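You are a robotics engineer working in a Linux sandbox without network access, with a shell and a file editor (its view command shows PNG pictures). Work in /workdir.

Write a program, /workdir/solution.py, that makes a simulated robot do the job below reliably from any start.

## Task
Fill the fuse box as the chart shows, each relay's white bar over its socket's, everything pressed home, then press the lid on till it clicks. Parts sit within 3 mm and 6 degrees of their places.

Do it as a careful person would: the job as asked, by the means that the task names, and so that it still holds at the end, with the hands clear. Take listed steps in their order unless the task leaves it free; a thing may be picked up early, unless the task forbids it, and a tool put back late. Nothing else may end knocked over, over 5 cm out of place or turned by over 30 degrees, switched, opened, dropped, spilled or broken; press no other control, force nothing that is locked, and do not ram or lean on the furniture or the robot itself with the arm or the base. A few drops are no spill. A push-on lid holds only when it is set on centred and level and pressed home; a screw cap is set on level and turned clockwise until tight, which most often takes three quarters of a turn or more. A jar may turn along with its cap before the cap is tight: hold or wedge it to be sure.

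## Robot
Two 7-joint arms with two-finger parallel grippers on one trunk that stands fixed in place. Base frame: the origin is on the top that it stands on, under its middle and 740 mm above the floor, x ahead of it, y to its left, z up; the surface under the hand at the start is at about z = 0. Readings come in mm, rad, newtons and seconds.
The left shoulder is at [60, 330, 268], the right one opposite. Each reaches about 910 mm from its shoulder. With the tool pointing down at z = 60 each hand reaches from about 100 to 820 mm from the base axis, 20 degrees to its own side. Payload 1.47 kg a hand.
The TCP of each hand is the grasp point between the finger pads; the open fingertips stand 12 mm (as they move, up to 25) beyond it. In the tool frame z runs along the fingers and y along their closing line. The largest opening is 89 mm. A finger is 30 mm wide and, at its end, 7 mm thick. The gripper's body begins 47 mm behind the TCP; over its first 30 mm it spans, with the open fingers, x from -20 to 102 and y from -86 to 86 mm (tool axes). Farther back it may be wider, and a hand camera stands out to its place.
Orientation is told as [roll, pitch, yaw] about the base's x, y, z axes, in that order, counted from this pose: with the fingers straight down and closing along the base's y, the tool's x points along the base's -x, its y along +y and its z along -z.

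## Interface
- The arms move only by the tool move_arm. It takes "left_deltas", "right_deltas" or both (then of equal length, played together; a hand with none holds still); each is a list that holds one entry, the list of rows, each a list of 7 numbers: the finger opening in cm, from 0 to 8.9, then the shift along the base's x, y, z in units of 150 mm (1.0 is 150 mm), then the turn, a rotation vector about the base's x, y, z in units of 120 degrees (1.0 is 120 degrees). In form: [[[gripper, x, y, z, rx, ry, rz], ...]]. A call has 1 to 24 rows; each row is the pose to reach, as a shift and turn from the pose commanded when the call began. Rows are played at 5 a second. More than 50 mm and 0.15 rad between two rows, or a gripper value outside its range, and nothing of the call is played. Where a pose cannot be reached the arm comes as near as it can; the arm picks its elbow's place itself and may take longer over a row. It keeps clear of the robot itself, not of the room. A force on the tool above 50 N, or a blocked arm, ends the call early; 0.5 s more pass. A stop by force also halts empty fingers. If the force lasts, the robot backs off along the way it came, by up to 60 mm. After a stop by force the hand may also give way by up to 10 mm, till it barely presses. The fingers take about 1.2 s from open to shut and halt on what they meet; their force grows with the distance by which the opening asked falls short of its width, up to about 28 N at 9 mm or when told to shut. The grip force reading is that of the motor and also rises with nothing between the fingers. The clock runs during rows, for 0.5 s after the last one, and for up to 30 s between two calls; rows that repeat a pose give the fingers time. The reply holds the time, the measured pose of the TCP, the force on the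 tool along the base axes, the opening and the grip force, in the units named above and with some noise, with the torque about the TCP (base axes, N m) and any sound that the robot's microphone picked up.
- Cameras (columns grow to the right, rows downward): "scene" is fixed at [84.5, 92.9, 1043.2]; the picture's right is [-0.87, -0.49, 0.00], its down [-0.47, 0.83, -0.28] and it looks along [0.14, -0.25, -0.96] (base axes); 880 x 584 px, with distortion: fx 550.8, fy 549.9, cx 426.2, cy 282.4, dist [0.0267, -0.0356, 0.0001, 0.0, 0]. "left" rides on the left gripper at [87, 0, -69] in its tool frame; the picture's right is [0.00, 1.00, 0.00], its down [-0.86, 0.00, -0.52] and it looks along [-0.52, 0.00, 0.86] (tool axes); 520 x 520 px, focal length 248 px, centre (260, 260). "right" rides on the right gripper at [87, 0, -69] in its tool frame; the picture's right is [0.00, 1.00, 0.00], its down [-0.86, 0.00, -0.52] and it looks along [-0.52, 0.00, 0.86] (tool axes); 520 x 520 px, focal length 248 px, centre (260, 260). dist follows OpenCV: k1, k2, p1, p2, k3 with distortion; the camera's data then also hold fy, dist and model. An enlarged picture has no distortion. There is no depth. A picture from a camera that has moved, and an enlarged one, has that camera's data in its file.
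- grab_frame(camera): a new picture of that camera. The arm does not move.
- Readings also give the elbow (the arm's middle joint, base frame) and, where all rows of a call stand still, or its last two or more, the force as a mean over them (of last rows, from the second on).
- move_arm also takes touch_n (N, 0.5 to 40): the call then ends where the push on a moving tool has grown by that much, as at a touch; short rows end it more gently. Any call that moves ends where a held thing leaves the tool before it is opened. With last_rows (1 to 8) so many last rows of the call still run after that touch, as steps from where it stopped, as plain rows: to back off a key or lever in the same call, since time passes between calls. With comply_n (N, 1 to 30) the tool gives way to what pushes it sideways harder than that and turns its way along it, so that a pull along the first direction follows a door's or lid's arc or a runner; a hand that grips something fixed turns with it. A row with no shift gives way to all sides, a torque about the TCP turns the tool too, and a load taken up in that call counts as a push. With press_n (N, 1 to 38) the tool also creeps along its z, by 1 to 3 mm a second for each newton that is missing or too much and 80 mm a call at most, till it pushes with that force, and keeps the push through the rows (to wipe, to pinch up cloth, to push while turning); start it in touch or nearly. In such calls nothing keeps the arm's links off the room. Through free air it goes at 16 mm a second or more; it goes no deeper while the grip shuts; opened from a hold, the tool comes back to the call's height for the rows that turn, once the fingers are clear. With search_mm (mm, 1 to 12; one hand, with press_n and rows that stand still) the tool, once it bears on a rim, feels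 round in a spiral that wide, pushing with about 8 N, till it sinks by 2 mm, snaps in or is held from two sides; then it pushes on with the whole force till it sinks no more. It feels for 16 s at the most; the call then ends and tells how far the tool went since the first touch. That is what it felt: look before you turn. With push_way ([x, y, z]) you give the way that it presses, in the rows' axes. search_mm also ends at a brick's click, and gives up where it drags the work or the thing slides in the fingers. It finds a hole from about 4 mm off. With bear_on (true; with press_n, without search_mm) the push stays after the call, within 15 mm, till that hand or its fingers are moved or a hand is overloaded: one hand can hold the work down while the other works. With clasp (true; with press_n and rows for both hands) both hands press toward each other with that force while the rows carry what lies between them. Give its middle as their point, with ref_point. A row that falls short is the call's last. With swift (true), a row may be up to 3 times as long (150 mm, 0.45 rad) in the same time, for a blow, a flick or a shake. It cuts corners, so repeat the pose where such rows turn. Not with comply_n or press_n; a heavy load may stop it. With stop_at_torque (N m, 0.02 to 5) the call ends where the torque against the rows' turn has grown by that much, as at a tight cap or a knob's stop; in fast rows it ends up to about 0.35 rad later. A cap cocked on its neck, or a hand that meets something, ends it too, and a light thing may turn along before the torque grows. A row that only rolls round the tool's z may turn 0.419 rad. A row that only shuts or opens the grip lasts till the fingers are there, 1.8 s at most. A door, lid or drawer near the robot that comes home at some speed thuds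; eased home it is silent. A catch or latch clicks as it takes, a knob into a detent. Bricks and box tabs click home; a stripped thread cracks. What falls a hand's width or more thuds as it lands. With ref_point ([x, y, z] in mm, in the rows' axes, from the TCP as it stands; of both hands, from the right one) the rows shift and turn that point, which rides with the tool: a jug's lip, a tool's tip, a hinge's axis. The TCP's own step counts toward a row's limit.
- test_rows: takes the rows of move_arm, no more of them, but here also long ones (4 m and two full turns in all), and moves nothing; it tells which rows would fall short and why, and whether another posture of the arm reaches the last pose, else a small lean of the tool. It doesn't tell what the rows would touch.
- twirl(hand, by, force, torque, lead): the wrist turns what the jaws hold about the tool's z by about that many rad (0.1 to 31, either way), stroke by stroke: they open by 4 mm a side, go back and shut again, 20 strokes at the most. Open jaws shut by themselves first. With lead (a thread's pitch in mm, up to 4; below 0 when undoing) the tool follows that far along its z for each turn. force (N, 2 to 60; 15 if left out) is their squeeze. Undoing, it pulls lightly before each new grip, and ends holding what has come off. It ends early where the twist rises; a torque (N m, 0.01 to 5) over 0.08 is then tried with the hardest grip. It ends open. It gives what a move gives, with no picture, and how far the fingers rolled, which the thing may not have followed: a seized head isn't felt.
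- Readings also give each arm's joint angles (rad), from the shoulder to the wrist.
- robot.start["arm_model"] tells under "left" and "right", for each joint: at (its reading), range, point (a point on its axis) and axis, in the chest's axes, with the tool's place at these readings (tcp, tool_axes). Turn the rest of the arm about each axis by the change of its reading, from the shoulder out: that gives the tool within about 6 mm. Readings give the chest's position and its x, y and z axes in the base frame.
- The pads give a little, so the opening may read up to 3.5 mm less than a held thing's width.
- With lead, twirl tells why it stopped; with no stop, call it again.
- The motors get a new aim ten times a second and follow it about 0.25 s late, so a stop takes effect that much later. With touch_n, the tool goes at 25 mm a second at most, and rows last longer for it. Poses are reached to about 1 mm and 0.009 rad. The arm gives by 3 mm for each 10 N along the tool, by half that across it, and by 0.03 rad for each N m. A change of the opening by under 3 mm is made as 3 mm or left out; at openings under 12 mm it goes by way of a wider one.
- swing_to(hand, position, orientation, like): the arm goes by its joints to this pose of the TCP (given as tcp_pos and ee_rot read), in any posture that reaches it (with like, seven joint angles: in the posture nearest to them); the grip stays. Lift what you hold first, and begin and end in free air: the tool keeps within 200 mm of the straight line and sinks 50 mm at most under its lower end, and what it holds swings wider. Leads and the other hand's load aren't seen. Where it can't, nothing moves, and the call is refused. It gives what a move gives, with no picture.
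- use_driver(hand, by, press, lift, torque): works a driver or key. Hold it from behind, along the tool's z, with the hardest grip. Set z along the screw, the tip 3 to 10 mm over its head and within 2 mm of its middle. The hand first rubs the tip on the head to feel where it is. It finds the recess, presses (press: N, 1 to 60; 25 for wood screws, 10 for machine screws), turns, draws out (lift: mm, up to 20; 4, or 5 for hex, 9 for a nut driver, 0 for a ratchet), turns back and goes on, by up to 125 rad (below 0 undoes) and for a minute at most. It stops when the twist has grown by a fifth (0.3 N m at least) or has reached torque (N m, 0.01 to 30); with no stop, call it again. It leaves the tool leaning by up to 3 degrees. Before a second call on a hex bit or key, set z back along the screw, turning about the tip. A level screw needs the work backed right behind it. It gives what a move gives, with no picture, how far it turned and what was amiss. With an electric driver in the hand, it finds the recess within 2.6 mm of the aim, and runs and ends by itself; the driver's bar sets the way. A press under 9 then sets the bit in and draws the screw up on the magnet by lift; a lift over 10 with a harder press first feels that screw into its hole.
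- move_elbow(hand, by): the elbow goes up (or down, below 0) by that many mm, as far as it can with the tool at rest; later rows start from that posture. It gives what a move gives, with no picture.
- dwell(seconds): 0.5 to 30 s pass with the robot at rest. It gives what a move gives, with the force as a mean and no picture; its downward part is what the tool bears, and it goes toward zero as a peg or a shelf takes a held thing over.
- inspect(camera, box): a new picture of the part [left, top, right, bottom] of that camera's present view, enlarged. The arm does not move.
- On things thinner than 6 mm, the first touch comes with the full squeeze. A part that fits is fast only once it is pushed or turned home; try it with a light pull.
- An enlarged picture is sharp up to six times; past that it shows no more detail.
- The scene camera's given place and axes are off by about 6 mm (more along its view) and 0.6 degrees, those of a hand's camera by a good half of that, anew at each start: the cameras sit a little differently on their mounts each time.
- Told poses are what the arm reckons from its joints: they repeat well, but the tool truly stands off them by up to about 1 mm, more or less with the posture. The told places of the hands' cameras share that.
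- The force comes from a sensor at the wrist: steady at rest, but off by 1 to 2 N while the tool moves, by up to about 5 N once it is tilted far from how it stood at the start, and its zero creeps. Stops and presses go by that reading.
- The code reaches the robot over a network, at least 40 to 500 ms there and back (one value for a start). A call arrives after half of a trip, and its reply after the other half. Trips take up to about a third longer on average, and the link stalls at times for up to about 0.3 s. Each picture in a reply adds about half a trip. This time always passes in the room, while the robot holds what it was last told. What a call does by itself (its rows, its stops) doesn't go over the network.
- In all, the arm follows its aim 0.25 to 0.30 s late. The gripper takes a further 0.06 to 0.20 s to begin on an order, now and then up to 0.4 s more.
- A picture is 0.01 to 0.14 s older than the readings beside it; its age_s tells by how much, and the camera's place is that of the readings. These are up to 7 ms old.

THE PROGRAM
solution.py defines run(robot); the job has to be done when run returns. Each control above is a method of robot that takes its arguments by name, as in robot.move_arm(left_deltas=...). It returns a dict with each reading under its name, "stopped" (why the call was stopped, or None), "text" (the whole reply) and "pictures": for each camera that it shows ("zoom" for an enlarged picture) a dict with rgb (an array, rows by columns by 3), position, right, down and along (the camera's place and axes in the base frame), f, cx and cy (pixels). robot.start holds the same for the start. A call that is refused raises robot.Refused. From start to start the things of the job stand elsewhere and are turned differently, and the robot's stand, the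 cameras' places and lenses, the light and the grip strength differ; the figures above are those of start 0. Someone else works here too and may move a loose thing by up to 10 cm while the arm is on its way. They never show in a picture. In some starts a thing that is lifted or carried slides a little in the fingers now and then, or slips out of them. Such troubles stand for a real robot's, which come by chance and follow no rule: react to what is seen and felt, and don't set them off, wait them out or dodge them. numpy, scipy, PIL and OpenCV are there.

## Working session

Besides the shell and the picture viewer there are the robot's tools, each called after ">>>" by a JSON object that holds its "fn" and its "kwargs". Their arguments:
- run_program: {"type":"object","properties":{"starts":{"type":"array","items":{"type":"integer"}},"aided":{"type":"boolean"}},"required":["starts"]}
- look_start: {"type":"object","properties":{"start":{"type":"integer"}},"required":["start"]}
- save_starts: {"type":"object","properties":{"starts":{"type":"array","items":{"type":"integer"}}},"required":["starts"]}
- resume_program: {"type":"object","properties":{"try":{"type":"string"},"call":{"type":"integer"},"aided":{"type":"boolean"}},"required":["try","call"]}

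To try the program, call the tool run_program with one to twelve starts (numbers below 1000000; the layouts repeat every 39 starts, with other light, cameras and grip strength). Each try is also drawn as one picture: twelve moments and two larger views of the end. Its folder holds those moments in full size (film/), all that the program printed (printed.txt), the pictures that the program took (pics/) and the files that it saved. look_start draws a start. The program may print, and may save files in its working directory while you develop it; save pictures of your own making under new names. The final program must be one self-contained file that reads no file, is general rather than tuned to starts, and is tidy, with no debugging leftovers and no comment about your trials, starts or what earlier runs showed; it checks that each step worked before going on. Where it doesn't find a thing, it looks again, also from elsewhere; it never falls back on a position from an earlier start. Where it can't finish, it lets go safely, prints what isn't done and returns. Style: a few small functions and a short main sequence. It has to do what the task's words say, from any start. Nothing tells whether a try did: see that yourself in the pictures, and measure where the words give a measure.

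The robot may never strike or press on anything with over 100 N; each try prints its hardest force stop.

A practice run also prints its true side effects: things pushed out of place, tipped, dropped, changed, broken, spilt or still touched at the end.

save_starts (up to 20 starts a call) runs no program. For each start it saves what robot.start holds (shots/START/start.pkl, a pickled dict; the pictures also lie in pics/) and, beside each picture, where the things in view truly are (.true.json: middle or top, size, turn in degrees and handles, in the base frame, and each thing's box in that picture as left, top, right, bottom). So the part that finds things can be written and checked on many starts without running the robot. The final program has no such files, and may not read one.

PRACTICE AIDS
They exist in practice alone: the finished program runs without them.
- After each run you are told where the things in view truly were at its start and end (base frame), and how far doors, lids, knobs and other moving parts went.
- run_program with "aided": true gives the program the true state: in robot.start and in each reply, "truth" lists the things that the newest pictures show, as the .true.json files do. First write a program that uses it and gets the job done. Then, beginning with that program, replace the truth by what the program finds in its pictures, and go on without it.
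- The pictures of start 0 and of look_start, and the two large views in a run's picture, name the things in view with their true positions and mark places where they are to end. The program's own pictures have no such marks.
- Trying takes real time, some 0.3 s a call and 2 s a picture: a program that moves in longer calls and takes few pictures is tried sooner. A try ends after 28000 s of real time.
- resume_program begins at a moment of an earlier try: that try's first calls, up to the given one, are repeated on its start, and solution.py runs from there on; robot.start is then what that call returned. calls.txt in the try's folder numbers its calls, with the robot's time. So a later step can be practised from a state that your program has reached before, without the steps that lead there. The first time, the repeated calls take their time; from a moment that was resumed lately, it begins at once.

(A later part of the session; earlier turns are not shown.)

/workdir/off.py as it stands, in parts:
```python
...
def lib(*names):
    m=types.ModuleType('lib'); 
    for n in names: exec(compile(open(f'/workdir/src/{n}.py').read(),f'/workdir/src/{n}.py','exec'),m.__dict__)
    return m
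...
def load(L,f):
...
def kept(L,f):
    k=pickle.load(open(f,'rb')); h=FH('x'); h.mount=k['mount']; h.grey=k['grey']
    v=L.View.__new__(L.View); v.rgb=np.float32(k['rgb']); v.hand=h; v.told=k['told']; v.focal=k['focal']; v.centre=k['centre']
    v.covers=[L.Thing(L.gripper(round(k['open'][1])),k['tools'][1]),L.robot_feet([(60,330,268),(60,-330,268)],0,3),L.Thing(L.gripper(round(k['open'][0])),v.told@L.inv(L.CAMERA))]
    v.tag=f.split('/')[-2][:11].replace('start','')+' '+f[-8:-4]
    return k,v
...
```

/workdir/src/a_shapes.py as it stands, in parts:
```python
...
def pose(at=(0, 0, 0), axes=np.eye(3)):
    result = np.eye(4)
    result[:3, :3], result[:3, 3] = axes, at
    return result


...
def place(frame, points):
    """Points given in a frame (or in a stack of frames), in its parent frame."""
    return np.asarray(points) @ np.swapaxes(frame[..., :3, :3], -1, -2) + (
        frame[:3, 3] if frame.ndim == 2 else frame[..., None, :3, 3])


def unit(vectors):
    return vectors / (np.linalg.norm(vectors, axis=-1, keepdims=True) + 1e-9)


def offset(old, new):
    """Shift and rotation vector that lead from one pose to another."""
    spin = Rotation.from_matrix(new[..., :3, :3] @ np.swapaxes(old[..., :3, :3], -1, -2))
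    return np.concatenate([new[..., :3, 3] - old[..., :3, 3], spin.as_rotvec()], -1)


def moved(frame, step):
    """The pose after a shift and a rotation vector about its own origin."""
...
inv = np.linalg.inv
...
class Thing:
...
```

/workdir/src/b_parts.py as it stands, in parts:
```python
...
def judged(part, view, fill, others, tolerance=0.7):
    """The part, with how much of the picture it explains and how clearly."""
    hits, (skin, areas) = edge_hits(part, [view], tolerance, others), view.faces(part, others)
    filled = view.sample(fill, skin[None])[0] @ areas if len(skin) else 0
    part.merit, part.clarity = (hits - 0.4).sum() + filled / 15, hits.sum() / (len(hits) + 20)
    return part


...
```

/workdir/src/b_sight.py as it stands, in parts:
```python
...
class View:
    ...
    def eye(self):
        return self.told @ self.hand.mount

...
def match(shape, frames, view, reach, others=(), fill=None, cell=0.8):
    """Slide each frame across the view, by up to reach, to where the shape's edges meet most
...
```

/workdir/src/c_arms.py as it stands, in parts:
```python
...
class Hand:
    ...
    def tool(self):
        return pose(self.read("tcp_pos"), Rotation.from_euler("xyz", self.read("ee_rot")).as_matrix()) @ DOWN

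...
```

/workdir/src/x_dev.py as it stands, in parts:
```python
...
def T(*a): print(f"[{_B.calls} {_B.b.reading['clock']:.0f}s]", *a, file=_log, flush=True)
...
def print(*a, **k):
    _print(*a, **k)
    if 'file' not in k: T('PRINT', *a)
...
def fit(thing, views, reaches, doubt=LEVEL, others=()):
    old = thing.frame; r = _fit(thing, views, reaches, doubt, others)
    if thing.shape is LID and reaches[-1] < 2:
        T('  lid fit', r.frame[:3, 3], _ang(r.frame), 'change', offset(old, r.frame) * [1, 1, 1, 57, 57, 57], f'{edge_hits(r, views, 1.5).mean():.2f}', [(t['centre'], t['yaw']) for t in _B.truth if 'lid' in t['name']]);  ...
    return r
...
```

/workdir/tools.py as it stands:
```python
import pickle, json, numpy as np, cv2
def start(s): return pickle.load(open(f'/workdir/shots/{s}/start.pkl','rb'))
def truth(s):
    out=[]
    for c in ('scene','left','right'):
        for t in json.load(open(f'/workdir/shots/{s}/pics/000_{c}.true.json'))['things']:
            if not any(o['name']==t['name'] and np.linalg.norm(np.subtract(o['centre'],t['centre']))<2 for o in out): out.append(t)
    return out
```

```bash
cd /workdir && cat src/b_sight.py src/b_parts.py
```

```text
# ------------------------------------------------------------------ sight

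class View:
    """One picture of a hand's camera."""

    def __init__(self, picture, hand, covers):
        self.rgb, self.hand, self.covers = np.float32(picture["rgb"]), hand, covers
        axes = Rotation.from_matrix(np.array([picture[k] for k in ("right", "down", "along")]).T)
        self.told = pose(picture["position"], axes.as_matrix())
        self.focal, self.centre = picture["f"], np.array([picture["cx"], picture["cy"]]) - 0.5

    @property
    def eye(self):
        return self.told @ self.hand.mount

    @property
    def ahead(self):
        """The point of the bench in the middle of the picture."""
        return self.on_level(self.centre[None], 0)[0]

    def pixels(self, points):
        local = place(inv(self.eye), points)
        return self.focal * local[..., :2] / np.maximum(local[..., 2:], 1) + self.centre

    def rays(self, pixels):
        return np.c_[(pixels - self.centre) / self.focal, np.ones(len(pixels))] @ self.eye[:3, :3].T

    def on_level(self, pixels, height):
        """Where the pixels' rays meet a level plane."""
        rays, origin = self.rays(pixels), self.eye[:3, 3]
        return origin + rays * (height - origin[2]) / np.minimum(rays[:, 2:], -1e-3)

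    def grain(self, point):
        """The size of a pixel at a point."""
        return max(place(inv(self.eye), point)[2], 1) / self.focal

    def sample(self, image, points):
        """The image's values at a table of points; zero outside the picture."""
        pixels = np.float32(self.pixels(points))
        return np.concatenate([cv2.remap(image, part, None, cv2.INTER_LINEAR)
                               for part in np.array_split(pixels, len(pixels) // 30000 + 1)])

    def shows(self, points, things=()):
        pixels = self.pixels(points)
        seen = ((pixels > 3) & (pixels < len(self.rgb) - 4)).all(1)
        for thing in (*self.covers, *things):
            seen[seen] = ~thing.hides(points[seen], self.eye[:3, 3])
        return seen

    def edges(self, thing, others, spacing):
        """Points on the visible edges of a thing, no closer in the picture than spacing, and the edges' ways."""
        points, ways = place(thing.frame, thing.shape.points), thing.shape.ways @ thing.frame[:3, :3].T
        seen = np.flatnonzero(self.shows(points, (thing, *others)))
        cells = np.int32(self.pixels(points[seen]) * self.grain(thing.frame[:3, 3]) / spacing)
        seen = seen[np.unique(cells @ (1, 4096), return_index=True)[1]]
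        return place(thing.frame, thing.shape.outline(seen, place(inv(thing.frame), self.eye[:3, 3]))), ways[seen]

    def faces(self, thing, others=()):
        """The visible points of a thing's skin and the area that each takes in the picture."""
        points = place(thing.frame, thing.shape.skin)
        areas = thing.shape.patches @ thing.frame[:3, :3].T @ unit(self.eye[:3, 3] - thing.frame[:3, 3])
        seen = (areas > 0) & self.shows(points, others)
        return points[seen], areas[seen]

    def bench_mask(self, things=()):
        """Per pixel, whether the bench top shows there, past the robot and the things."""
        steps = np.arange(2, 520, 5)
        seen = self.shows(self.on_level(grid(steps, steps, 0)[:, 1::-1], 0), things)
        return seen.reshape(104, 104).repeat(5, 0).repeat(5, 1)


def find_edges(view, thing, reach, others=()):
    """For each visible edge point: the point, the way across the edge, and the
    distance to and contrast of the best picture edge within reach."""
    points, ways = view.edges(thing, others, 1)
    across = unit(np.cross(points - view.eye[:3, 3], ways))
    if not len(points):
        return points, across, np.zeros(0), np.zeros(0)
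    grain = view.grain(thing.frame[:3, 3])
    step = max(reach / 10, 0.8 * grain)
    shifts = step * np.arange(-int(reach / step) - 2, int(reach / step) + 3)
    image = cv2.GaussianBlur(np.sqrt(view.rgb + 8), (0, 0), 0.8 * step / grain)
    lines = points[:, None] + shifts[:, None] * across[:, None]
    profile = sum(view.sample(image, lines + along * ways[:, None]) for along in (-1.5 * step, 0, 1.5 * step)) / 3
    slope = np.linalg.norm(profile[:, 2:] - profile[:, :-2], axis=2)
    before, peak, after = slope[:, :-2], slope[:, 1:-1], slope[:, 2:]
    merit = np.minimum(peak, 1.5) * ((peak >= before) & (peak > after)) * np.exp(-(shifts[2:-2] / reach) ** 2)
    best = np.arange(len(points)), merit.argmax(1)
    fraction = 0.5 * (before - after)[best] / np.minimum((before - 2 * peak + after)[best], -1e-6)
    return points, across, shifts[2:-2][best[1]] + step * np.clip(fraction, -1, 1), peak[best] * (merit[best] > 0)


FREE = np.array([20, 20, 20, 0.3, 0.3, 0.3])
LEVEL = np.array([20, 20, 0.01, 1e-4, 1e-4, 0.3])
LEANING = np.array([20, 20, 2, 0.3, 0.3, 0.3])


def fit(thing, views, reaches, doubt=LEVEL, others=()):
    """Shift and turn a thing till its edges lie on those in the pictures.
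    Doubt says how far each of its six coordinates may be off."""
    first = thing.frame
    for reach in reaches:
        points, across, misses, contrast = map(np.concatenate, zip(*(find_edges(v, thing, reach, others) for v in views)))
        rows = np.c_[across, np.cross(points - thing.frame[:3, 3], across)]
        weights, spent, step = np.clip(contrast / 0.5 - 0.3, 0, 1), offset(first, thing.frame), np.zeros(6)
        for tolerance in reach * np.array([0.6, 0.4, 0.25, 0.15, 0.15]):
            trust = weights / (1 + ((misses - rows @ step) / tolerance) ** 2) ** 2 / (tolerance + 0.5) ** 2
            step = np.linalg.solve(rows.T * trust @ rows + np.diag(doubt ** -2.0), rows.T * trust @ misses - spent / doubt ** 2)
        thing.frame = moved(thing.frame, step)
    return thing


def match(shape, frames, view, reach, others=(), fill=None, cell=0.8):
    """Slide each frame across the view, by up to reach, to where the shape's edges meet most
    picture edges and its faces cover most of a fill map. Returns the things so placed, the best first."""
    scale, count = view.grain(frames[0][:3, 3]) / cell, int(reach / cell)
    image, fill = (cv2.resize(full, None, fx=scale, fy=scale, interpolation=cv2.INTER_AREA)
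                   for full in (np.sqrt(view.rgb + 8), 0 * view.rgb[..., 0] if fill is None else fill))
    across, down = (cv2.Sobel(cv2.GaussianBlur(image, (0, 0), 0.6), -1, *order, scale=0.25) for order in ((1, 0), (0, 1)))
    slopes = np.array([np.linalg.norm(np.cos(a) * across + np.sin(a) * down, axis=2) for a in np.arange(12) * np.pi / 12])
    crests = np.clip((slopes - 1.5 * np.roll(slopes, 6, 0) - 0.12) / 0.35, 0, 1)
    maps = [(crest + cv2.dilate(crest, np.ones((3, 3)))) / 2 - 0.4 for crest in crests] + [fill]
    maps = np.pad(np.float32(maps), ((0, 0), (count, count + 1), (count, count + 1)), constant_values=-0.2)
    windows = np.lib.stride_tricks.sliding_window_view(maps, (2 * count + 1,) * 2, (1, 2))
    results = []
    for frame in frames:
        thing = Thing(shape, frame)
        (points, ways), (skin, areas) = view.edges(thing, others, 2), view.faces(thing, others)
        along = view.pixels(points + ways) - view.pixels(points)
        layers = np.r_[np.round(np.arctan2(along[:, 0], -along[:, 1]) * 12 / np.pi) % 12, np.full(len(skin), 12)]
        x, y = np.int32((view.pixels(np.vstack([points, skin])) + 0.5) * scale).T
        scores = np.tensordot(np.float32(np.r_[np.ones(len(points)), areas / 25]), windows[np.int32(layers), y, x], 1)
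        row, column = np.unravel_index(scores.argmax(), scores.shape)
        thing.frame = pose(view.eye[:3, :2] @ (column - count, row - count) * cell) @ frame
        results.append((scores.max(), thing))
    return [thing for _, thing in sorted(results, key=lambda result: -result[0])]


def calibrate(hand, box, views):
    """Work out how the camera sits on a hand from its views of the box; returns the box's frame."""
    corners, sightings = np.vstack([RELAY_SOCKETS, FUSE_SOCKETS]), []
    for view in views:
        frames = [pose(depth * view.eye[:3, 2]) @ box.frame @ turn(Z, yaw) for depth in range(-12, 13, 4) for yaw in (-1.5, 0, 1.5)]
        tries = [fit(lead, [view], (3, 2, 1.2, 1), FREE) for lead in match(BOX, frames, view, 16, cell=1.2)[:4]]
        hits = [edge_hits(thing, [view], 0.6).mean() for thing in tries]
        if max(hits) > 0.6:
            sightings.append((view, view.pixels(place(tries[np.argmax(hits)].frame, corners))))
    if len(sightings) < 2:
        raise Setback(f"the {hand.name} camera gets no two clear views of the box")

    def misses(guess):
        hand.mount = moved(np.eye(4), guess[:6] * [1, 1, 1, 0.002, 0.002, 0.002])
        frame = moved(box.frame, [*guess[6:8], 0, 0, 0, guess[8] / 100])
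        return frame, np.r_[np.ravel([v.pixels(place(frame, corners)) - p for v, p in sightings]), guess[:6] / 4]

    return misses(least_squares(lambda guess: misses(guess)[1], np.zeros(9)).x)[0]


def edge_hits(thing, views, tolerance, others=()):
    """Per visible edge point, how well a picture edge bears it out (0 to 1)."""
    found = [find_edges(view, thing, 2 * tolerance, others) for view in views]
    return np.concatenate([np.clip(contrast / 0.4 - 0.3, 0, 1) * np.exp(-(miss / tolerance) ** 2)
                           for _, _, miss, contrast in found] + [[0]])


def ring(half_x, half_y, z):
    return np.vstack([grid(np.linspace(-half_x, half_x, 5), [-half_y, half_y], z),
                      grid([-half_x, half_x], np.linspace(-half_y, half_y, 7)[1:-1], z)])


def brightness(rgb):
    return np.log(rgb.max(2) + 10)


def warmth(rgb):
    return np.log((rgb[..., 0] + 10) / (rgb[..., 2] + 10))


def roughness(rgb):
    slopes = np.linalg.norm(np.gradient(cv2.GaussianBlur(brightness(rgb), (0, 0), 1)), axis=0)
    return 8 * cv2.GaussianBlur(np.minimum(cv2.dilate(slopes, np.ones((5, 5))), 0.05), (0, 0), 1.5)


# Per large thing: a picture feature, points where it is high, points where it
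# is low, how the thing stands, and the turns to try.
PATTERNS = {
    BOX: (brightness,
          np.vstack([RELAY_SOCKETS + d for d in grid([-9, 9], [-9, 9], 0)] + [FUSE_SOCKETS + 9 * d for d in (X, -X)]
                    + [ring(85, 130, 0)]),
          np.vstack([grid(4, np.arange(-90, 91, 15), 38), grid([25, 45], [-50, 0, 50], 42), ring(58, 103, 24),
                     grid(-27, np.arange(-67.5, 68, 27), 42)]), np.eye(4), range(0, 360, 6)),
    HOLDER: (warmth, np.vstack([ring(48, 95, 20), grid(0, np.arange(-60, 61, 30), 20)]), ring(76, 123, 10),
             np.eye(4), range(0, 180, 9)),
    LID: (roughness, np.vstack([ring(62, 106, 58), grid([-40, 40], np.arange(-40, 41, 16), 58)]),
          np.vstack([grid(np.arange(-44, 45, 22), [-88, -68, 68, 88], 58), ring(92, 136, 30)[::2]]), np.eye(4), range(0, 180, 6)),
    CHART: (brightness, np.vstack([ring(137, 200, 0), FUSE_TILES + 20 * X, FUSE_TILES - 20 * X, RELAY_TILES + 28 * X]),
            np.vstack([FUSE_TILES[1:] + (s, 26, 0) for s in (-20, 20)] + [grid(-4, np.arange(-160, 161, 40), 0),
                      grid([-90, -50, 20, 60], [-183, 183], 0), grid([20, 60], [-92, 0, 92], 0)]),
            CHART_SLOPE, range(-45, 46, 6)),
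}


def locate(shape, views, others=(), doubt=LEVEL):
    """Search the bench for one of the large things; None if it isn't in view."""
    feature, high, low, stance, yaws = PATTERNS[shape]
    points = place(stance, np.vstack([high, low]))
    signs = np.r_[np.ones(len(high)), -np.ones(len(low))]
    spots = grid(np.arange(60, 680, 10), np.arange(-720, 640, 10), 0)
    spots = spots[np.all([thing.distance(spots) > 30 for thing in others] + [spots[:, 0] > 0], 0)]
    leads = []
    for view in views:
        image = cv2.GaussianBlur(feature(view.rgb), (0, 0), 1.5) + 10
        image *= view.bench_mask(others)
        near = spots[view.shows(spots, others)]
        for yaw in yaws if len(near) else ():
            values = view.sample(image, near[:, None] + place(turn(Z, yaw), points))
            seen = values > 8
            values = (values - (values * seen).sum(1, keepdims=True) / (seen.sum(1, keepdims=True) + 1e-6)) * seen
            match = values @ signs / np.sqrt((values ** 2).sum(1) + 0.01 * len(signs))
            leads += [(match[k], pose(near[k]) @ turn(Z, yaw) @ stance) for k in np.argsort(-match)[:2]]
    starts = [pose(shift) @ frame for _, frame in sorted(leads, key=lambda lead: -lead[0])[:3]
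              for shift in np.outer((0, 28, -28), frame[:3, 0] * (1, 1, 0))]
    tries = [fit(Thing(shape, frame), views, (18, 13, 9, 6, 4), doubt, others) for frame in starts]
    scored = [(edge_hits(thing, views, 3, others), thing) for thing in tries]
    hits, best = max(scored, key=lambda entry: entry[0].sum() / (len(entry[0]) + 100), default=([0], None))
    return best if np.mean(hits) > 0.5 else None



# ---------------------------------------------------------- finding parts

# Per colour: its hue and the least saturation that counts as that colour.
HUES = {"red": (2, 0.26), "orange": (21, 0.26), "yellow": (44, 0.3), "green": (133, 0.08), "blue": (224, 0.18)}
COLOURS = [*HUES, "white", "black"]
# The ways a part may rest: how far it is tipped from upright, and how it may be rolled about its own axis.
STANCES = {FUSE: [(87, [0]), (0, [0])], RELAY: [(0, [0]), (180, [0]), (90, [0, 90, 180, 270])]}


def middle(part):
    return place(part.frame, part.shape.centre)


def tints(view, holder=None, others=()):
    """Per pixel the index of its colour; -1 where it shows bench or holder, -2 where it can't be told."""
    grey = view.hand.grey
    hue, saturation, value = cv2.split(cv2.cvtColor(np.float32(view.rgb / grey * grey.mean()), cv2.COLOR_RGB2HSV))
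    hues, least = np.array(list(HUES.values())).T
    nearest = np.abs((hue[..., None] - hues + 180) % 360 - 180).argmin(2)
    vivid = (saturation > least[nearest]) & (saturation * value > 14)
    clear = view.bench_mask(others)
    wood = clear & ~view.bench_mask([holder]) if holder else 0 * clear > 0
    bare = clear & ~wood & ~vivid
    level = np.uint8(np.where(bare, value, np.median(value[bare]) if bare.any() else 128).clip(0, 255)[::5, ::5])
    level = cv2.resize(cv2.medianBlur(level, 2 * int(min(11 / view.grain(view.ahead), 50)) + 3), value.shape)
    plain = np.select([~clear, value > 1.17 * level, value < 0.62 * level], [-2, len(HUES), len(HUES) + 1], -1)
    result = np.where(vivid, nearest, plain)
    if wood.any():
        wood = cv2.dilate(np.uint8(wood), np.ones((15, 15))) > 0
        result[wood & vivid & (np.abs(hue - np.median(hue[wood & vivid])) < 5.5)] = -1
    return result


def colour_at(view, labels, points):
    """The hue that a good share of the points show, or None."""
    x, y = np.int32(view.pixels(points).clip(0, len(labels) - 1)).T
    counts = [np.sum(labels[y, x] == k) for k in range(len(HUES))]
    return COLOURS[np.argmax(counts)] if max(counts) > 0.3 * len(points) else None


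def fill_map(labels, colour):
    """Above zero where a picture shows the colour, below where it shows something else."""
    wrong = -1 if colour in HUES else np.where((labels >= 0) & (labels < len(HUES)), -1, -0.4 * (labels > -2))
    return np.float32(np.where(labels == COLOURS.index(colour), 1, wrong))


def blotches(view, labels):
    """The colours and middle pixels of patches that may be parts, the fullest first."""
    found = []
    for k, colour in enumerate(COLOURS):
        share = cv2.GaussianBlur(np.float32(labels == k), (0, 0), 7 / view.grain(view.ahead))
        wide = cv2.blur(share, (int(90 / view.grain(view.ahead)),) * 2, borderType=cv2.BORDER_REPLICATE)
        share -= np.maximum(2 * wide - 0.4, 0)
        peaks = np.argwhere((share == cv2.dilate(share, np.ones((9, 9)))) & (share > (0.25 if colour in HUES else 0.4)))
        found += [(share[y, x], colour, np.array([x, y])) for y, x in peaks]
    return [entry[1:] for entry in sorted(found, key=lambda entry: -entry[0])]


def surface(view, pixel, supports):
    """The point just short of where a pixel's ray meets the bench or a support."""
    end = view.on_level(pixel[None], 0)[0]
    line = end + np.outer(np.arange(120, -1, -1), unit(view.eye[:3, 3] - end))
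    inside = np.min([support.distance(line) for support in supports], 0) < 0
    return line[max(np.argmax(np.r_[inside, True]) - 12, 0)]


def settle(part, view, supports):
    """Slide a part along the line of sight till it lies on the bench or a support."""
    ray = unit(middle(part) - view.eye[:3, 3])
    slides = -place(part.frame, part.shape.points)[:, 2].min() / ray[2] - np.arange(0, 70, 0.5)
    body = place(part.frame, part.shape.skin) + slides[:, None, None] * ray
    depths = np.min([support.distance(body).min(1) for support in supports], 0)
    part.frame = pose(slides[0 if depths[0] > -2 else np.argmax(depths > -0.2)] * ray) @ part.frame
    return part


def judged(part, view, fill, others, tolerance=0.7):
    """The part, with how much of the picture it explains and how clearly."""
    hits, (skin, areas) = edge_hits(part, [view], tolerance, others), view.faces(part, others)
    filled = view.sample(fill, skin[None])[0] @ areas if len(skin) else 0
    part.merit, part.clarity = (hits - 0.4).sum() + filled / 15, hits.sum() / (len(hits) + 20)
    return part


def best_of(parts):
    return max(parts, key=lambda part: part.merit)


def lying(shape, view, spot, fill, supports, things):
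    """The likeliest poses of a part that rests on one of its faces."""
    for tip, rolls in STANCES[shape]:
        frames = [pose(spot) @ turn(Z, yaw) @ turn(Y, tip) @ turn(Z, roll) @ pose(-shape.centre)
                  for roll in rolls for yaw in np.arange(0, 360, 7.5)]
        for part in match(shape, frames, view, 16, things, fill)[:4]:
            yield judged(fit(settle(part, view, supports), [view], (2.5, 1.5, 1), LEVEL, things), view, fill, things)


def leaning(shape, view, spot, fill, supports, things):
    """The likeliest poses of a part that leans any way."""
    chance = np.random.default_rng(0)
    frames = [pose(spot, axes) @ pose(-shape.centre) for axes in Rotation.random(1000, chance).as_matrix()]
    for reach, spread in ((12, 0.15), (4, 0.07)):
        leads = [settle(part, view, supports) for part in match(shape, frames, view, reach, things, fill)[:12]]
        frames = [moved(part.frame @ pose(shape.centre), np.r_[0, 0, 0, chance.normal(0, spread, 3)]) @ pose(-shape.centre)
                  for part in leads for _ in range(20)]
    for part in match(shape, frames, view, 3, things, fill)[:5]:
        fit(part, [view], (2.5, 1.5, 1), LEANING, things)
        yield judged(fit(settle(part, view, supports), [view], (1, 1), LEANING / 20, things), view, fill, things)


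def recognise(view, labels, colour, shapes, spot, supports, others=()):
    """The part of a colour that best explains the picture near a spot."""
    fill, things = fill_map(labels, colour), (*supports, *others)
    part = best_of(lead for shape in shapes for lead in lying(shape, view, spot, fill, supports, things))
    if part.merit > 15 and part.clarity < 0.72:
        other = best_of(lead for shape in shapes for lead in leaning(shape, view, middle(part), fill, supports, things))
        part = other if other.merit > 1.1 * part.merit else part
    part.colour = colour
    return part
```

```bash
cd /workdir && grep -l "find_in_hand\|'held'" t*.py; cat t18.py | head -40; ls runs/031_start63/k*.pkl | wc -l; du -sh runs; df -h /workdir | tail -1
```

```text
t14.py
from off import *
import tools
L=lib('a_shapes','b_sight','b_parts','c_arms'); st=tools.start(3); A=L.Arm(st['arm_model']['left'],L.pose(st['chest position']))
q0=np.array([1.68,-0.83,-0.63,2.81,2.64,-1.11,-2.12]); g=np.array([1.98,0.59,-1.06,1.78,0.57,1.12,-2.41]); q1=np.array([2.23,0.79,-2.15,2.11,0.64,1.55,-0.62])
F=lambda f,g=g:q0+f*(g-q0)
g2=np.array([1.88,0.51,-0.91,1.79,0.45,1.07,-0.76]);g3=np.array([1.81,0.46,-0.82,1.79,0.39,1.05,0.85]);g4=np.array([1.94,0.55,-0.99,1.78,0.51,1.1,2.34])
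C=[('REF',q0,F(.5,x)) for x in (g,g2,g3,g4)]+[('ok',q0,F(.25,x)) for x in (g,g2,g3,g4)]+[('REF',F(.25,x),x) for x in (g,g2,g3,g4)]+[('ok',F(.45),F(.55)),('ok',F(.7),g),
 ('ok',q1,[2.28,1.13,-2.04,2.15,0.49,1.41,-0.52]),('REF',q1,[2.3,1.29,-1.97,2.18,0.43,1.35,-0.47]),('ok',q1,[2.85,1.24,-2.33,2.9,1.7,0.69,-1.15]),('ok',q1,[2.86,1.4,-2.02,3.05,2.69,0.72,-1.67])]
for r,a,b in C:
    W=A.chain(np.linspace(a,b,9))[0]; up=W[:,2,:3]
    print(r,'y incl',np.degrees(np.arcsin(up[:,1])).round().astype(int),'up change',np.degrees(np.arccos((up@up[0]).clip(-1,1))).max().round(),'z',W[:,2,3].min().round())
24
3.9G	runs
/dev/vda        252G  5.4G   76G   7% /
```

```bash
cd /workdir; cat off.py; echo ----; cat t14.py
```

```text
"""offline helpers"""
import pickle,sys,glob,time,types,numpy as np,cv2
np.set_printoptions(precision=2,suppress=True,linewidth=170)
def lib(*names):
    m=types.ModuleType('lib'); 
    for n in names: exec(compile(open(f'/workdir/src/{n}.py').read(),f'/workdir/src/{n}.py','exec'),m.__dict__)
    return m
class FH:
    def __init__(s,name): s.name=name; s.mount=np.eye(4); s.grey=np.ones(3)
def mkview(L,e,hands):
    feet=L.robot_feet([(60,330,268),(60,-330,268)],0,3)
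    v=L.View(e['pic'],hands[e['hand']],[L.Thing(L.gripper(round(float(e['open'][1]))),e['other']),feet])
    v.covers.append(L.Thing(L.gripper(round(float(e['open'][0]))),v.told@L.inv(L.CAMERA)))
    v.tag=e['tag']
    return v
def draw(L,v,things,size=520,others=(),col=(0,0,255)):
    im=cv2.resize(np.uint8(v.rgb[:,:,::-1]),(size,size),interpolation=cv2.INTER_CUBIC); s=size/len(v.rgb)
    for t in things:
        p=L.place(t.frame,t.shape.points); p=p[v.shows(p,(t,*others))]
        for x,y in (v.pixels(p)+.5)*s-.5: cv2.circle(im,(int(x*16),int(y*16)),12,col,-1,cv2.LINE_AA,4)
    cv2.putText(im,getattr(v,'tag',''),(4,14),0,0.5,(0,255,255),1)
    return im
def sheet(ims,cols,out='/workdir/v/a.jpg'):
    ims=list(ims)
    while len(ims)%cols: ims.append(ims[0]*0)
    cv2.imwrite(out,np.vstack([np.hstack(ims[i:i+cols]) for i in range(0,len(ims),cols)]),[1,92])

def load(L,f):
    d=pickle.load(open(f,'rb')); H={n:FH(n) for n in ('left','right')}
    for n in H: H[n].mount=d['mounts'][n]
    V=[mkview(L,e,H) for e in d['log']]
    import tools; st=tools.start(0); A=[L.Arm(st['arm_model'][n],L.pose(st['chest position'])) for n in ('left','right')]
    for v,e in zip(V,d['log']):
        for k,n in enumerate(('left','right')):
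            m=13 if n==e['hand'] else 21; v.covers.append(L.Balls(A[k].balls(e['q'][k][None])[0,:m],L.RADII[:m]+5))
    for v in V[:2]: v.hand.grey=np.median(v.rgb[v.bench_mask()],0)
    box=L.Thing(L.BOX,d['boxes']['left']); hol=L.fit(L.Thing(L.HOLDER,d['things']['holder']),[v for v in V if v.tag=='survey'],(8,5,3,2))
    lid=L.Thing(L.LID,d['things']['lid']); chart=L.Thing(L.CHART,d['things']['chart'])
    T=[t for t in d['truth'] if 'blade' in t['name'] or 'relay' in t['name']]
    return d,V,box,hol,lid,chart,T
def truthR(L,t): return L.turn(L.Z,t['yaw'])@L.turn(L.Y,t.get('tilt',0))
DATA=[f for f in sorted(glob.glob('/workdir/runs/008*/data.pkl')+glob.glob('/workdir/runs/011*/data.pkl')) if __import__('os').path.getsize(f)>1e6 and '008_start6' not in f]
cv2.setNumThreads(1)

def shapes_for(L,c): return [L.RELAY] if c=='black' else [L.FUSE,L.RELAY] if c in ('yellow','blue') else [L.FUSE]
def tcol(t): return {'lamp':'black','flasher':'yellow','horn':'blue'}.get(t['name'].split()[0],t['name'].split()[0])

def kept(L,f):
    k=pickle.load(open(f,'rb')); h=FH('x'); h.mount=k['mount']; h.grey=k['grey']
    v=L.View.__new__(L.View); v.rgb=np.float32(k['rgb']); v.hand=h; v.told=k['told']; v.focal=k['focal']; v.centre=k['centre']
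    v.covers=[L.Thing(L.gripper(round(k['open'][1])),k['tools'][1]),L.robot_feet([(60,330,268),(60,-330,268)],0,3),L.Thing(L.gripper(round(k['open'][0])),v.told@L.inv(L.CAMERA))]
    v.tag=f.split('/')[-2][:11].replace('start','')+' '+f[-8:-4]
    return k,v
def draw2(L,v,t,others=(),crop=None,size=520):
    im=cv2.resize(np.uint8(v.rgb[:,:,::-1]),(1040,1040),interpolation=cv2.INTER_CUBIC); p=(v.pixels(v.edges(t,others,1)[0])+.5)*2-.5
    for x,y in p: cv2.circle(im,(int(x*16),int(y*16)),20,(0,0,255),-1,cv2.LINE_AA,4)
    c=(p.max(0)+p.min(0))/2; r=int(np.ptp(p,axis=0).max()/2+25); im=cv2.getRectSubPix(im,(2*r,2*r),tuple(map(float,c))); im=cv2.resize(im,(size,size),interpolation=cv2.INTER_AREA)
    cv2.putText(im,getattr(v,'tag',''),(4,14),0,0.5,(0,255,255),1); return im
----
from off import *
from scipy.optimize import least_squares
L=lib('a_shapes','b_sight','b_parts','c_arms')
B,M=L.block,L.mark
def relay(p): return L.Shape([B(0,0,p['h'],p['h'],p['z0'],p['top'])]+[B(*pin,-11.7,0) for pin in L.PINS],[M(p['bx'],0,p['bhx'],p['bhy'],p['top']+p['bz'])],1.5,[p['r']])
def fuse(p): return L.Shape([B(0,0,p['hx'],p['hy'],0,p['top']-.5),B(0,0,p['Hx'],p['Hy'],p['z1'],p['top'])]+[B(0,s*p['by'],.4,p['bw'],p['bl'],0) for s in(1,-1)],[],1.5,[p['r'],p['R']])
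isf=sys.argv[1]=='1'
P=dict(hx=3.5,hy=14.4,Hx=4.45,Hy=14.6,z1=17.5,top=21.6,by=8.2,bw=4.1,bl=-12.7,r=.8,R=.8) if isf else dict(h=14,z0=0,top=25,bx=10.2,bhx=1.8,bhy=11.3,bz=.2,r=1.5)
sig=dict(h=.03,hy=.05,Hy=.05,z0=.1)
make=fuse if isf else relay
D=[]
for f in sorted(glob.glob('runs/012_*/k*.pkl')):
    k,v=kept(L,f)
    if 'held' not in k or k['fuse']!=isf or f.endswith('start7/k0283.pkl'): continue
    tool=k['tools'][0 if k['own'] else 1]; D.append([v,tool@k['held'],tool@k['held'],k])
D=D[::2] if isf else D
names=list(P); x0=np.array([P[n] for n in names],float); x=x0.copy()
for it in range(4):
    sh=make(dict(zip(names,x))); C=[]
    for d in D:
        v=d[0]; t=L.Thing(sh,d[1])
        if it==0: t=L.match(sh,[d[1]],v,4,cell=.5)[0]
        L.fit(t,[v],(1.5,1,.7),np.array([5,5,5,.01,.01,.01])); d[1]=t.frame
        pts=L.place(t.frame,sh.points); allp=L.place(t.frame,sh.outline(np.arange(len(pts)),L.place(L.inv(t.frame),v.eye[:3,3])))
        p,a,m,c=L.find_edges(v,t,.7); idx=np.linalg.norm(p[:,None]-allp,axis=2).argmin(1)
        C.append((idx,p+a*m[:,None],a,np.clip(c/.5-.3,0,1)))
    def shape_like(xx):
        s=make(dict(zip(names,xx)))
        return s
    def res(z):
        s=shape_like(z[:len(x)]); out=[(z[:len(x)]-x0)/[sig.get(n,1) for n in names]*.15]
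        if len(s.points)!=len(sh.points): s=sh
        for i,(d,(idx,tg,a,w)) in enumerate(zip(D,C)):
            fr=L.moved(d[1],z[len(x)+6*i:][:6]*[1,1,1,.02,.02,.02]); q=L.place(fr,s.outline(idx,L.place(L.inv(fr),d[0].eye[:3,3])))
            out+=[((q-tg)*a).sum(1)*w*.5,L.offset(d[2],fr)/[3,3,3,.012,.012,.012]*.15]
        return np.concatenate(out)
    r=least_squares(res,np.r_[x,np.zeros(6*len(D))],loss='cauchy',f_scale=.1,max_nfev=12); x=r.x[:len(x)]
    for i,d in enumerate(D): d[1]=L.moved(d[1],r.x[len(x)+6*i:][:6]*[1,1,1,.02,.02,.02])
    print({n:round(float(a),2) for n,a in zip(names,x)},round(r.cost,2))
sh=make(dict(zip(names,x))); ims=[]
for d in D[:12]:
    t=L.fit(L.Thing(sh,d[1]),[d[0]],(1,.7,.5),L.FREE); tool=d[3]['tools'][0 if d[3]['own'] else 1]
    print(d[0].tag,d[3]['own'],L.offset(L.inv(tool)@d[2],L.inv(tool)@t.frame)*[1,1,1,57,57,57],L.edge_hits(t,[d[0]],.3).mean().round(2)); ims.append(draw2(L,d[0],t,size=400))
pickle.dump(ims[:4],open(f'/tmp/bad{sys.argv[1]}.pkl','wb'))
```

```bash
cd /workdir && cat > t26.py <<'EOF'
"""collect all leads of the in-hand fit with their true error"""
from off import *
L=lib('a_shapes','b_sight','b_parts','c_arms')
out=[]
files=sorted(glob.glob('runs/029_*/k*.pkl')+glob.glob('runs/03[01]_*/k*.pkl'))[int(sys.argv[1])::2]
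for f in files:
    k,v=kept(L,f)
    if 'held' not in k or not k['own']: continue
    shape=L.FUSE if k['fuse'] else L.RELAY; tool=k['tools'][0]; fr=tool@k['held']; centre=L.pose(shape.centre); blank=0*v.rgb[...,0]
    cz=(0,0,4.45 if k['fuse'] else 6.65); tr=min(k['truth'],key=lambda t:np.linalg.norm(t['centre']-L.place(fr,cz)))['centre']
    ray=L.unit(fr[:3,3]-v.eye[:3,3])
    frames=[L.moved(fr@centre,np.r_[s*ray,np.radians(a)*tool[:3,1]])@L.inv(centre) for a in range(-25,26,5) for s in(-6,-3,0,3,6)]
    leads=[L.Thing(shape,fr)]+L.match(shape,frames,v,9,cell=.5)[:5]
    ps=[L.judged(L.fit(l,[v],(1.5,1,.7,.5),L.FREE/5),v,blank,(),.4) for l in leads]
    out.append(dict(f=f,fuse=k['fuse'],rows=[(p.merit,p.clarity,tool[:3,:3].T@(L.place(p.frame,cz)-tr),L.offset(k['held'],L.inv(tool)@p.frame),p.frame) for p in ps],prior=tool[:3,:3].T@(L.place(fr,cz)-tr)))
pickle.dump(out,open(f'/tmp/ih{sys.argv[1]}.pkl','wb'))
EOF
(python3 t26.py 0 & python3 t26.py 1; wait) 2>&1 | tail -3
cat > t27.py <<'EOF'
from off import *
D=sum([pickle.load(open(f'/tmp/ih{i}.pkl','rb')) for i in (0,1)],[])
for fuse in (False,True):
    d=[x for x in D if x['fuse']==fuse]; pr=np.array([x['prior'] for x in d])
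    print('fuse' if fuse else 'relay',len(d),'prior mean',pr.mean(0),'sd',pr.std(0),'lat>2',(np.linalg.norm(pr[:,:2],axis=1)>2).sum())
    for w in (0,1,2,4,8):
        e=np.array([max(x['rows'],key=lambda r:r[0]-w*abs(r[3][0]))[2] for x in d]); n=np.linalg.norm(e[:,:2],axis=1)
        print(' w',w,'mean',e.mean(0),'sd',e.std(0),'lat>1.5',(n>1.5).sum(),'>2',(n>2).sum(),'>2.5',(n>2.5).sum(),'max',n.max().round(1))
bad=[x for x in D if np.linalg.norm(max(x['rows'],key=lambda r:r[0])[2][:2])>2.1]
for x in bad[:12]: print(x['f'][5:],x['fuse'],x['prior'].round(1),[(round(r[0]),r[2][0].round(1)) for r in x['rows']])
pickle.dump(bad,open('/tmp/bad.pkl','wb'))
EOF
python3 t27.py | sed 's/np.float64//g'
```

```text
relay 113 prior mean [ 0.01  0.02 -0.4 ] sd [0.75 0.64 1.22] lat>2 3
 w 0 mean [-0.28  0.1   0.66] sd [1.01 0.59 0.97] lat>1.5 22 >2 9 >2.5 2 max 3.1
 w 1 mean [-0.23  0.1   0.6 ] sd [0.96 0.6  0.94] lat>1.5 21 >2 7 >2.5 1 max 2.8
 w 2 mean [-0.22  0.1   0.6 ] sd [0.93 0.6  0.91] lat>1.5 20 >2 6 >2.5 1 max 2.5
 w 4 mean [-0.17  0.1   0.54] sd [0.95 0.6  0.88] lat>1.5 20 >2 5 >2.5 1 max 2.5
 w 8 mean [-0.21  0.1   0.59] sd [0.95 0.62 0.91] lat>1.5 22 >2 7 >2.5 1 max 2.5
fuse 196 prior mean [ 0.92  0.11 -1.15] sd [0.92 0.65 1.39] lat>2 30
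 w 0 mean [0.05 0.13 0.29] sd [0.81 0.68 0.79] lat>1.5 29 >2 8 >2.5 2 max 3.1
 w 1 mean [0.12 0.12 0.21] sd [0.8  0.68 0.77] lat>1.5 28 >2 9 >2.5 2 max 3.1
 w 2 mean [0.18 0.12 0.14] sd [0.8  0.68 0.79] lat>1.5 27 >2 9 >2.5 2 max 3.1
 w 4 mean [ 0.32  0.13 -0.02] sd [0.84 0.67 0.85] lat>1.5 28 >2 12 >2.5 4 max 3.5
 w 8 mean [ 0.54  0.14 -0.28] sd [0.82 0.68 0.86] lat>1.5 35 >2 15 >2.5 5 max 3.5
029_start20/k0101.pkl False [-0.3  0.6 -0.7] [(72, (-2.4)), (72, (-2.7)), (71, (-3.0)), (61, (-2.2)), (49, (-3.1)), (72, (-2.4))]
029_start30/k0122.pkl False [ 0.3  0.8 -0.1] [(54, (2.1)), (64, (-3.1)), (63, (0.5)), (58, (-0.5)), (57, (-2.0)), (56, (3.7))]
029_start31/k0224.pkl True [-0.9  1.9 -0.3] [(71, (-1.2)), (70, (-1.5)), (69, (-1.3)), (69, (-1.9)), (69, (-0.8)), (60, (-0.1))]
030_start55/k0162.pkl True [ 2.  -1.5 -1.8] [(66, (1.2)), (65, (0.2)), (67, (0.8)), (67, (1.7)), (51, (-0.4)), (54, (3.1))]
030_start55/k0192.pkl True [ 2.3 -1.7 -1.7] [(57, (2.5)), (54, (1.5)), (46, (2.7)), (52, (0.8)), (26, (-0.1)), (49, (4.0))]
031_start66/k0095.pkl False [1.1 0.1 0.4] [(65, (0.8)), (65, (0.8)), (69, (-2.2)), (61, (0.8)), (59, (-1.2)), (71, (-2.4))]
029_start20/k0082.pkl False [-1.   0.2 -2.2] [(7, (-0.4)), (61, (-1.5)), (44, (-3.8)), (63, (-3.0)), (69, (-2.4)), (63, (0.5))]
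029_start26/k0220.pkl True [ 1.2 -0.8 -1.9] [(53, (2.1)), (47, (-0.5)), (47, (-1.4)), (53, (2.3)), (42, (4.8)), (34, (-0.9))]
029_start37/k0132.pkl False [-0.3  1.3  0.2] [(66, (-2.0)), (59, (-2.5)), (66, (-2.0)), (57, (-1.7)), (52, (3.5)), (54, (-1.4))]
029_start37/k0266.pkl True [ 1.1  1.  -2. ] [(61, (1.4)), (10, (-1.8)), (64, (1.7)), (56, (1.1)), (48, (-0.9)), (59, (2.6))]
030_start53/k0174.pkl True [ 1.6 -1.2 -1.7] [(48, (1.4)), (52, (2.7)), (49, (0.2)), (32, (5.2)), (51, (2.8)), (13, (-2.1))]
031_start60/k0129.pkl False [-0.5 -0.3  0.4] [(67, (1.2)), (61, (0.7)), (67, (1.2)), (68, (-2.1)), (64, (1.3)), (46, (-3.7))]
```

```bash
cd /workdir && cat > t27.py <<'EOF'
from off import *
D=sum([pickle.load(open(f'/tmp/ih{i}.pkl','rb')) for i in (0,1)],[])
ray=np.array([-86.65,0,103.]); ray/=np.linalg.norm(ray)
def rep(tag,e):
    e=np.array(e); n=np.linalg.norm(e[:,:2],axis=1); print(' ',tag,'mean',e.mean(0),'sd',e.std(0),'lat>1.5',(n>1.5).sum(),'>2',(n>2).sum(),'max',n.max().round(1))
for fuse in (False,True):
    d=[x for x in D if x['fuse']==fuse]; print('fuse' if fuse else 'relay')
    B=[max(x['rows'],key=lambda r:r[0])[2] for x in d]; rep('best',B)
    for k in (.3,.5,.7):
        rep(f'ray {k}',[b-k*((b-x['prior'])@ray)*ray for b,x in zip(B,d)])
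        rep(f'x   {k}',[b-k*(b-x['prior'])[0]/ray[0]*ray for b,x in zip(B,d)])
    for T in (3,6):
        rep(f'soft {T}',[np.average([r[2] for r in x['rows']],0,np.exp(np.array([r[0] for r in x['rows']])/T)) for x in d])
EOF
python3 t27.py
```

```text
relay
  best mean [-0.28  0.1   0.66] sd [1.01 0.59 0.97] lat>1.5 22 >2 9 max 3.1
  ray 0.3 mean [-0.09  0.1   0.43] sd [0.83 0.59 0.76] lat>1.5 18 >2 2 max 2.4
  x   0.3 mean [-0.2   0.1   0.55] sd [0.78 0.59 0.76] lat>1.5 13 >2 3 max 2.3
  ray 0.5 mean [0.04 0.1  0.28] sd [0.75 0.59 0.69] lat>1.5 13 >2 0 max 1.9
  x   0.5 mean [-0.14  0.1   0.48] sd [0.69 0.59 0.72] lat>1.5 9 >2 1 max 2.2
  ray 0.7 mean [0.16 0.1  0.12] sd [0.73 0.59 0.7 ] lat>1.5 10 >2 1 max 2.0
  x   0.7 mean [-0.08  0.1   0.41] sd [0.66 0.59 0.77] lat>1.5 8 >2 1 max 2.2
  soft 3 mean [-0.22  0.09  0.6 ] sd [0.84 0.59 0.8 ] lat>1.5 15 >2 6 max 2.7
  soft 6 mean [-0.2   0.09  0.59] sd [0.79 0.59 0.74] lat>1.5 14 >2 4 max 2.7
fuse
  best mean [0.05 0.13 0.29] sd [0.81 0.68 0.79] lat>1.5 29 >2 8 max 3.1
  ray 0.3 mean [ 0.38  0.13 -0.09] sd [0.78 0.68 0.78] lat>1.5 33 >2 9 max 3.2
  x   0.3 mean [ 0.31  0.13 -0.02] sd [0.75 0.68 0.75] lat>1.5 33 >2 9 max 3.1
  ray 0.5 mean [ 0.59  0.13 -0.34] sd [0.8  0.68 0.83] lat>1.5 44 >2 18 max 3.2
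  x   0.5 mean [ 0.49  0.13 -0.22] sd [0.75 0.68 0.78] lat>1.5 38 >2 14 max 3.0
  ray 0.7 mean [ 0.8   0.13 -0.6 ] sd [0.87 0.68 0.94] lat>1.5 55 >2 23 max 3.4
  x   0.7 mean [ 0.66  0.13 -0.43] sd [0.8  0.68 0.87] lat>1.5 41 >2 18 max 3.2
  soft 3 mean [0.1  0.13 0.24] sd [0.71 0.67 0.64] lat>1.5 20 >2 7 max 2.8
  soft 6 mean [0.14 0.13 0.19] sd [0.69 0.67 0.62] lat>1.5 15 >2 7 max 2.7
```

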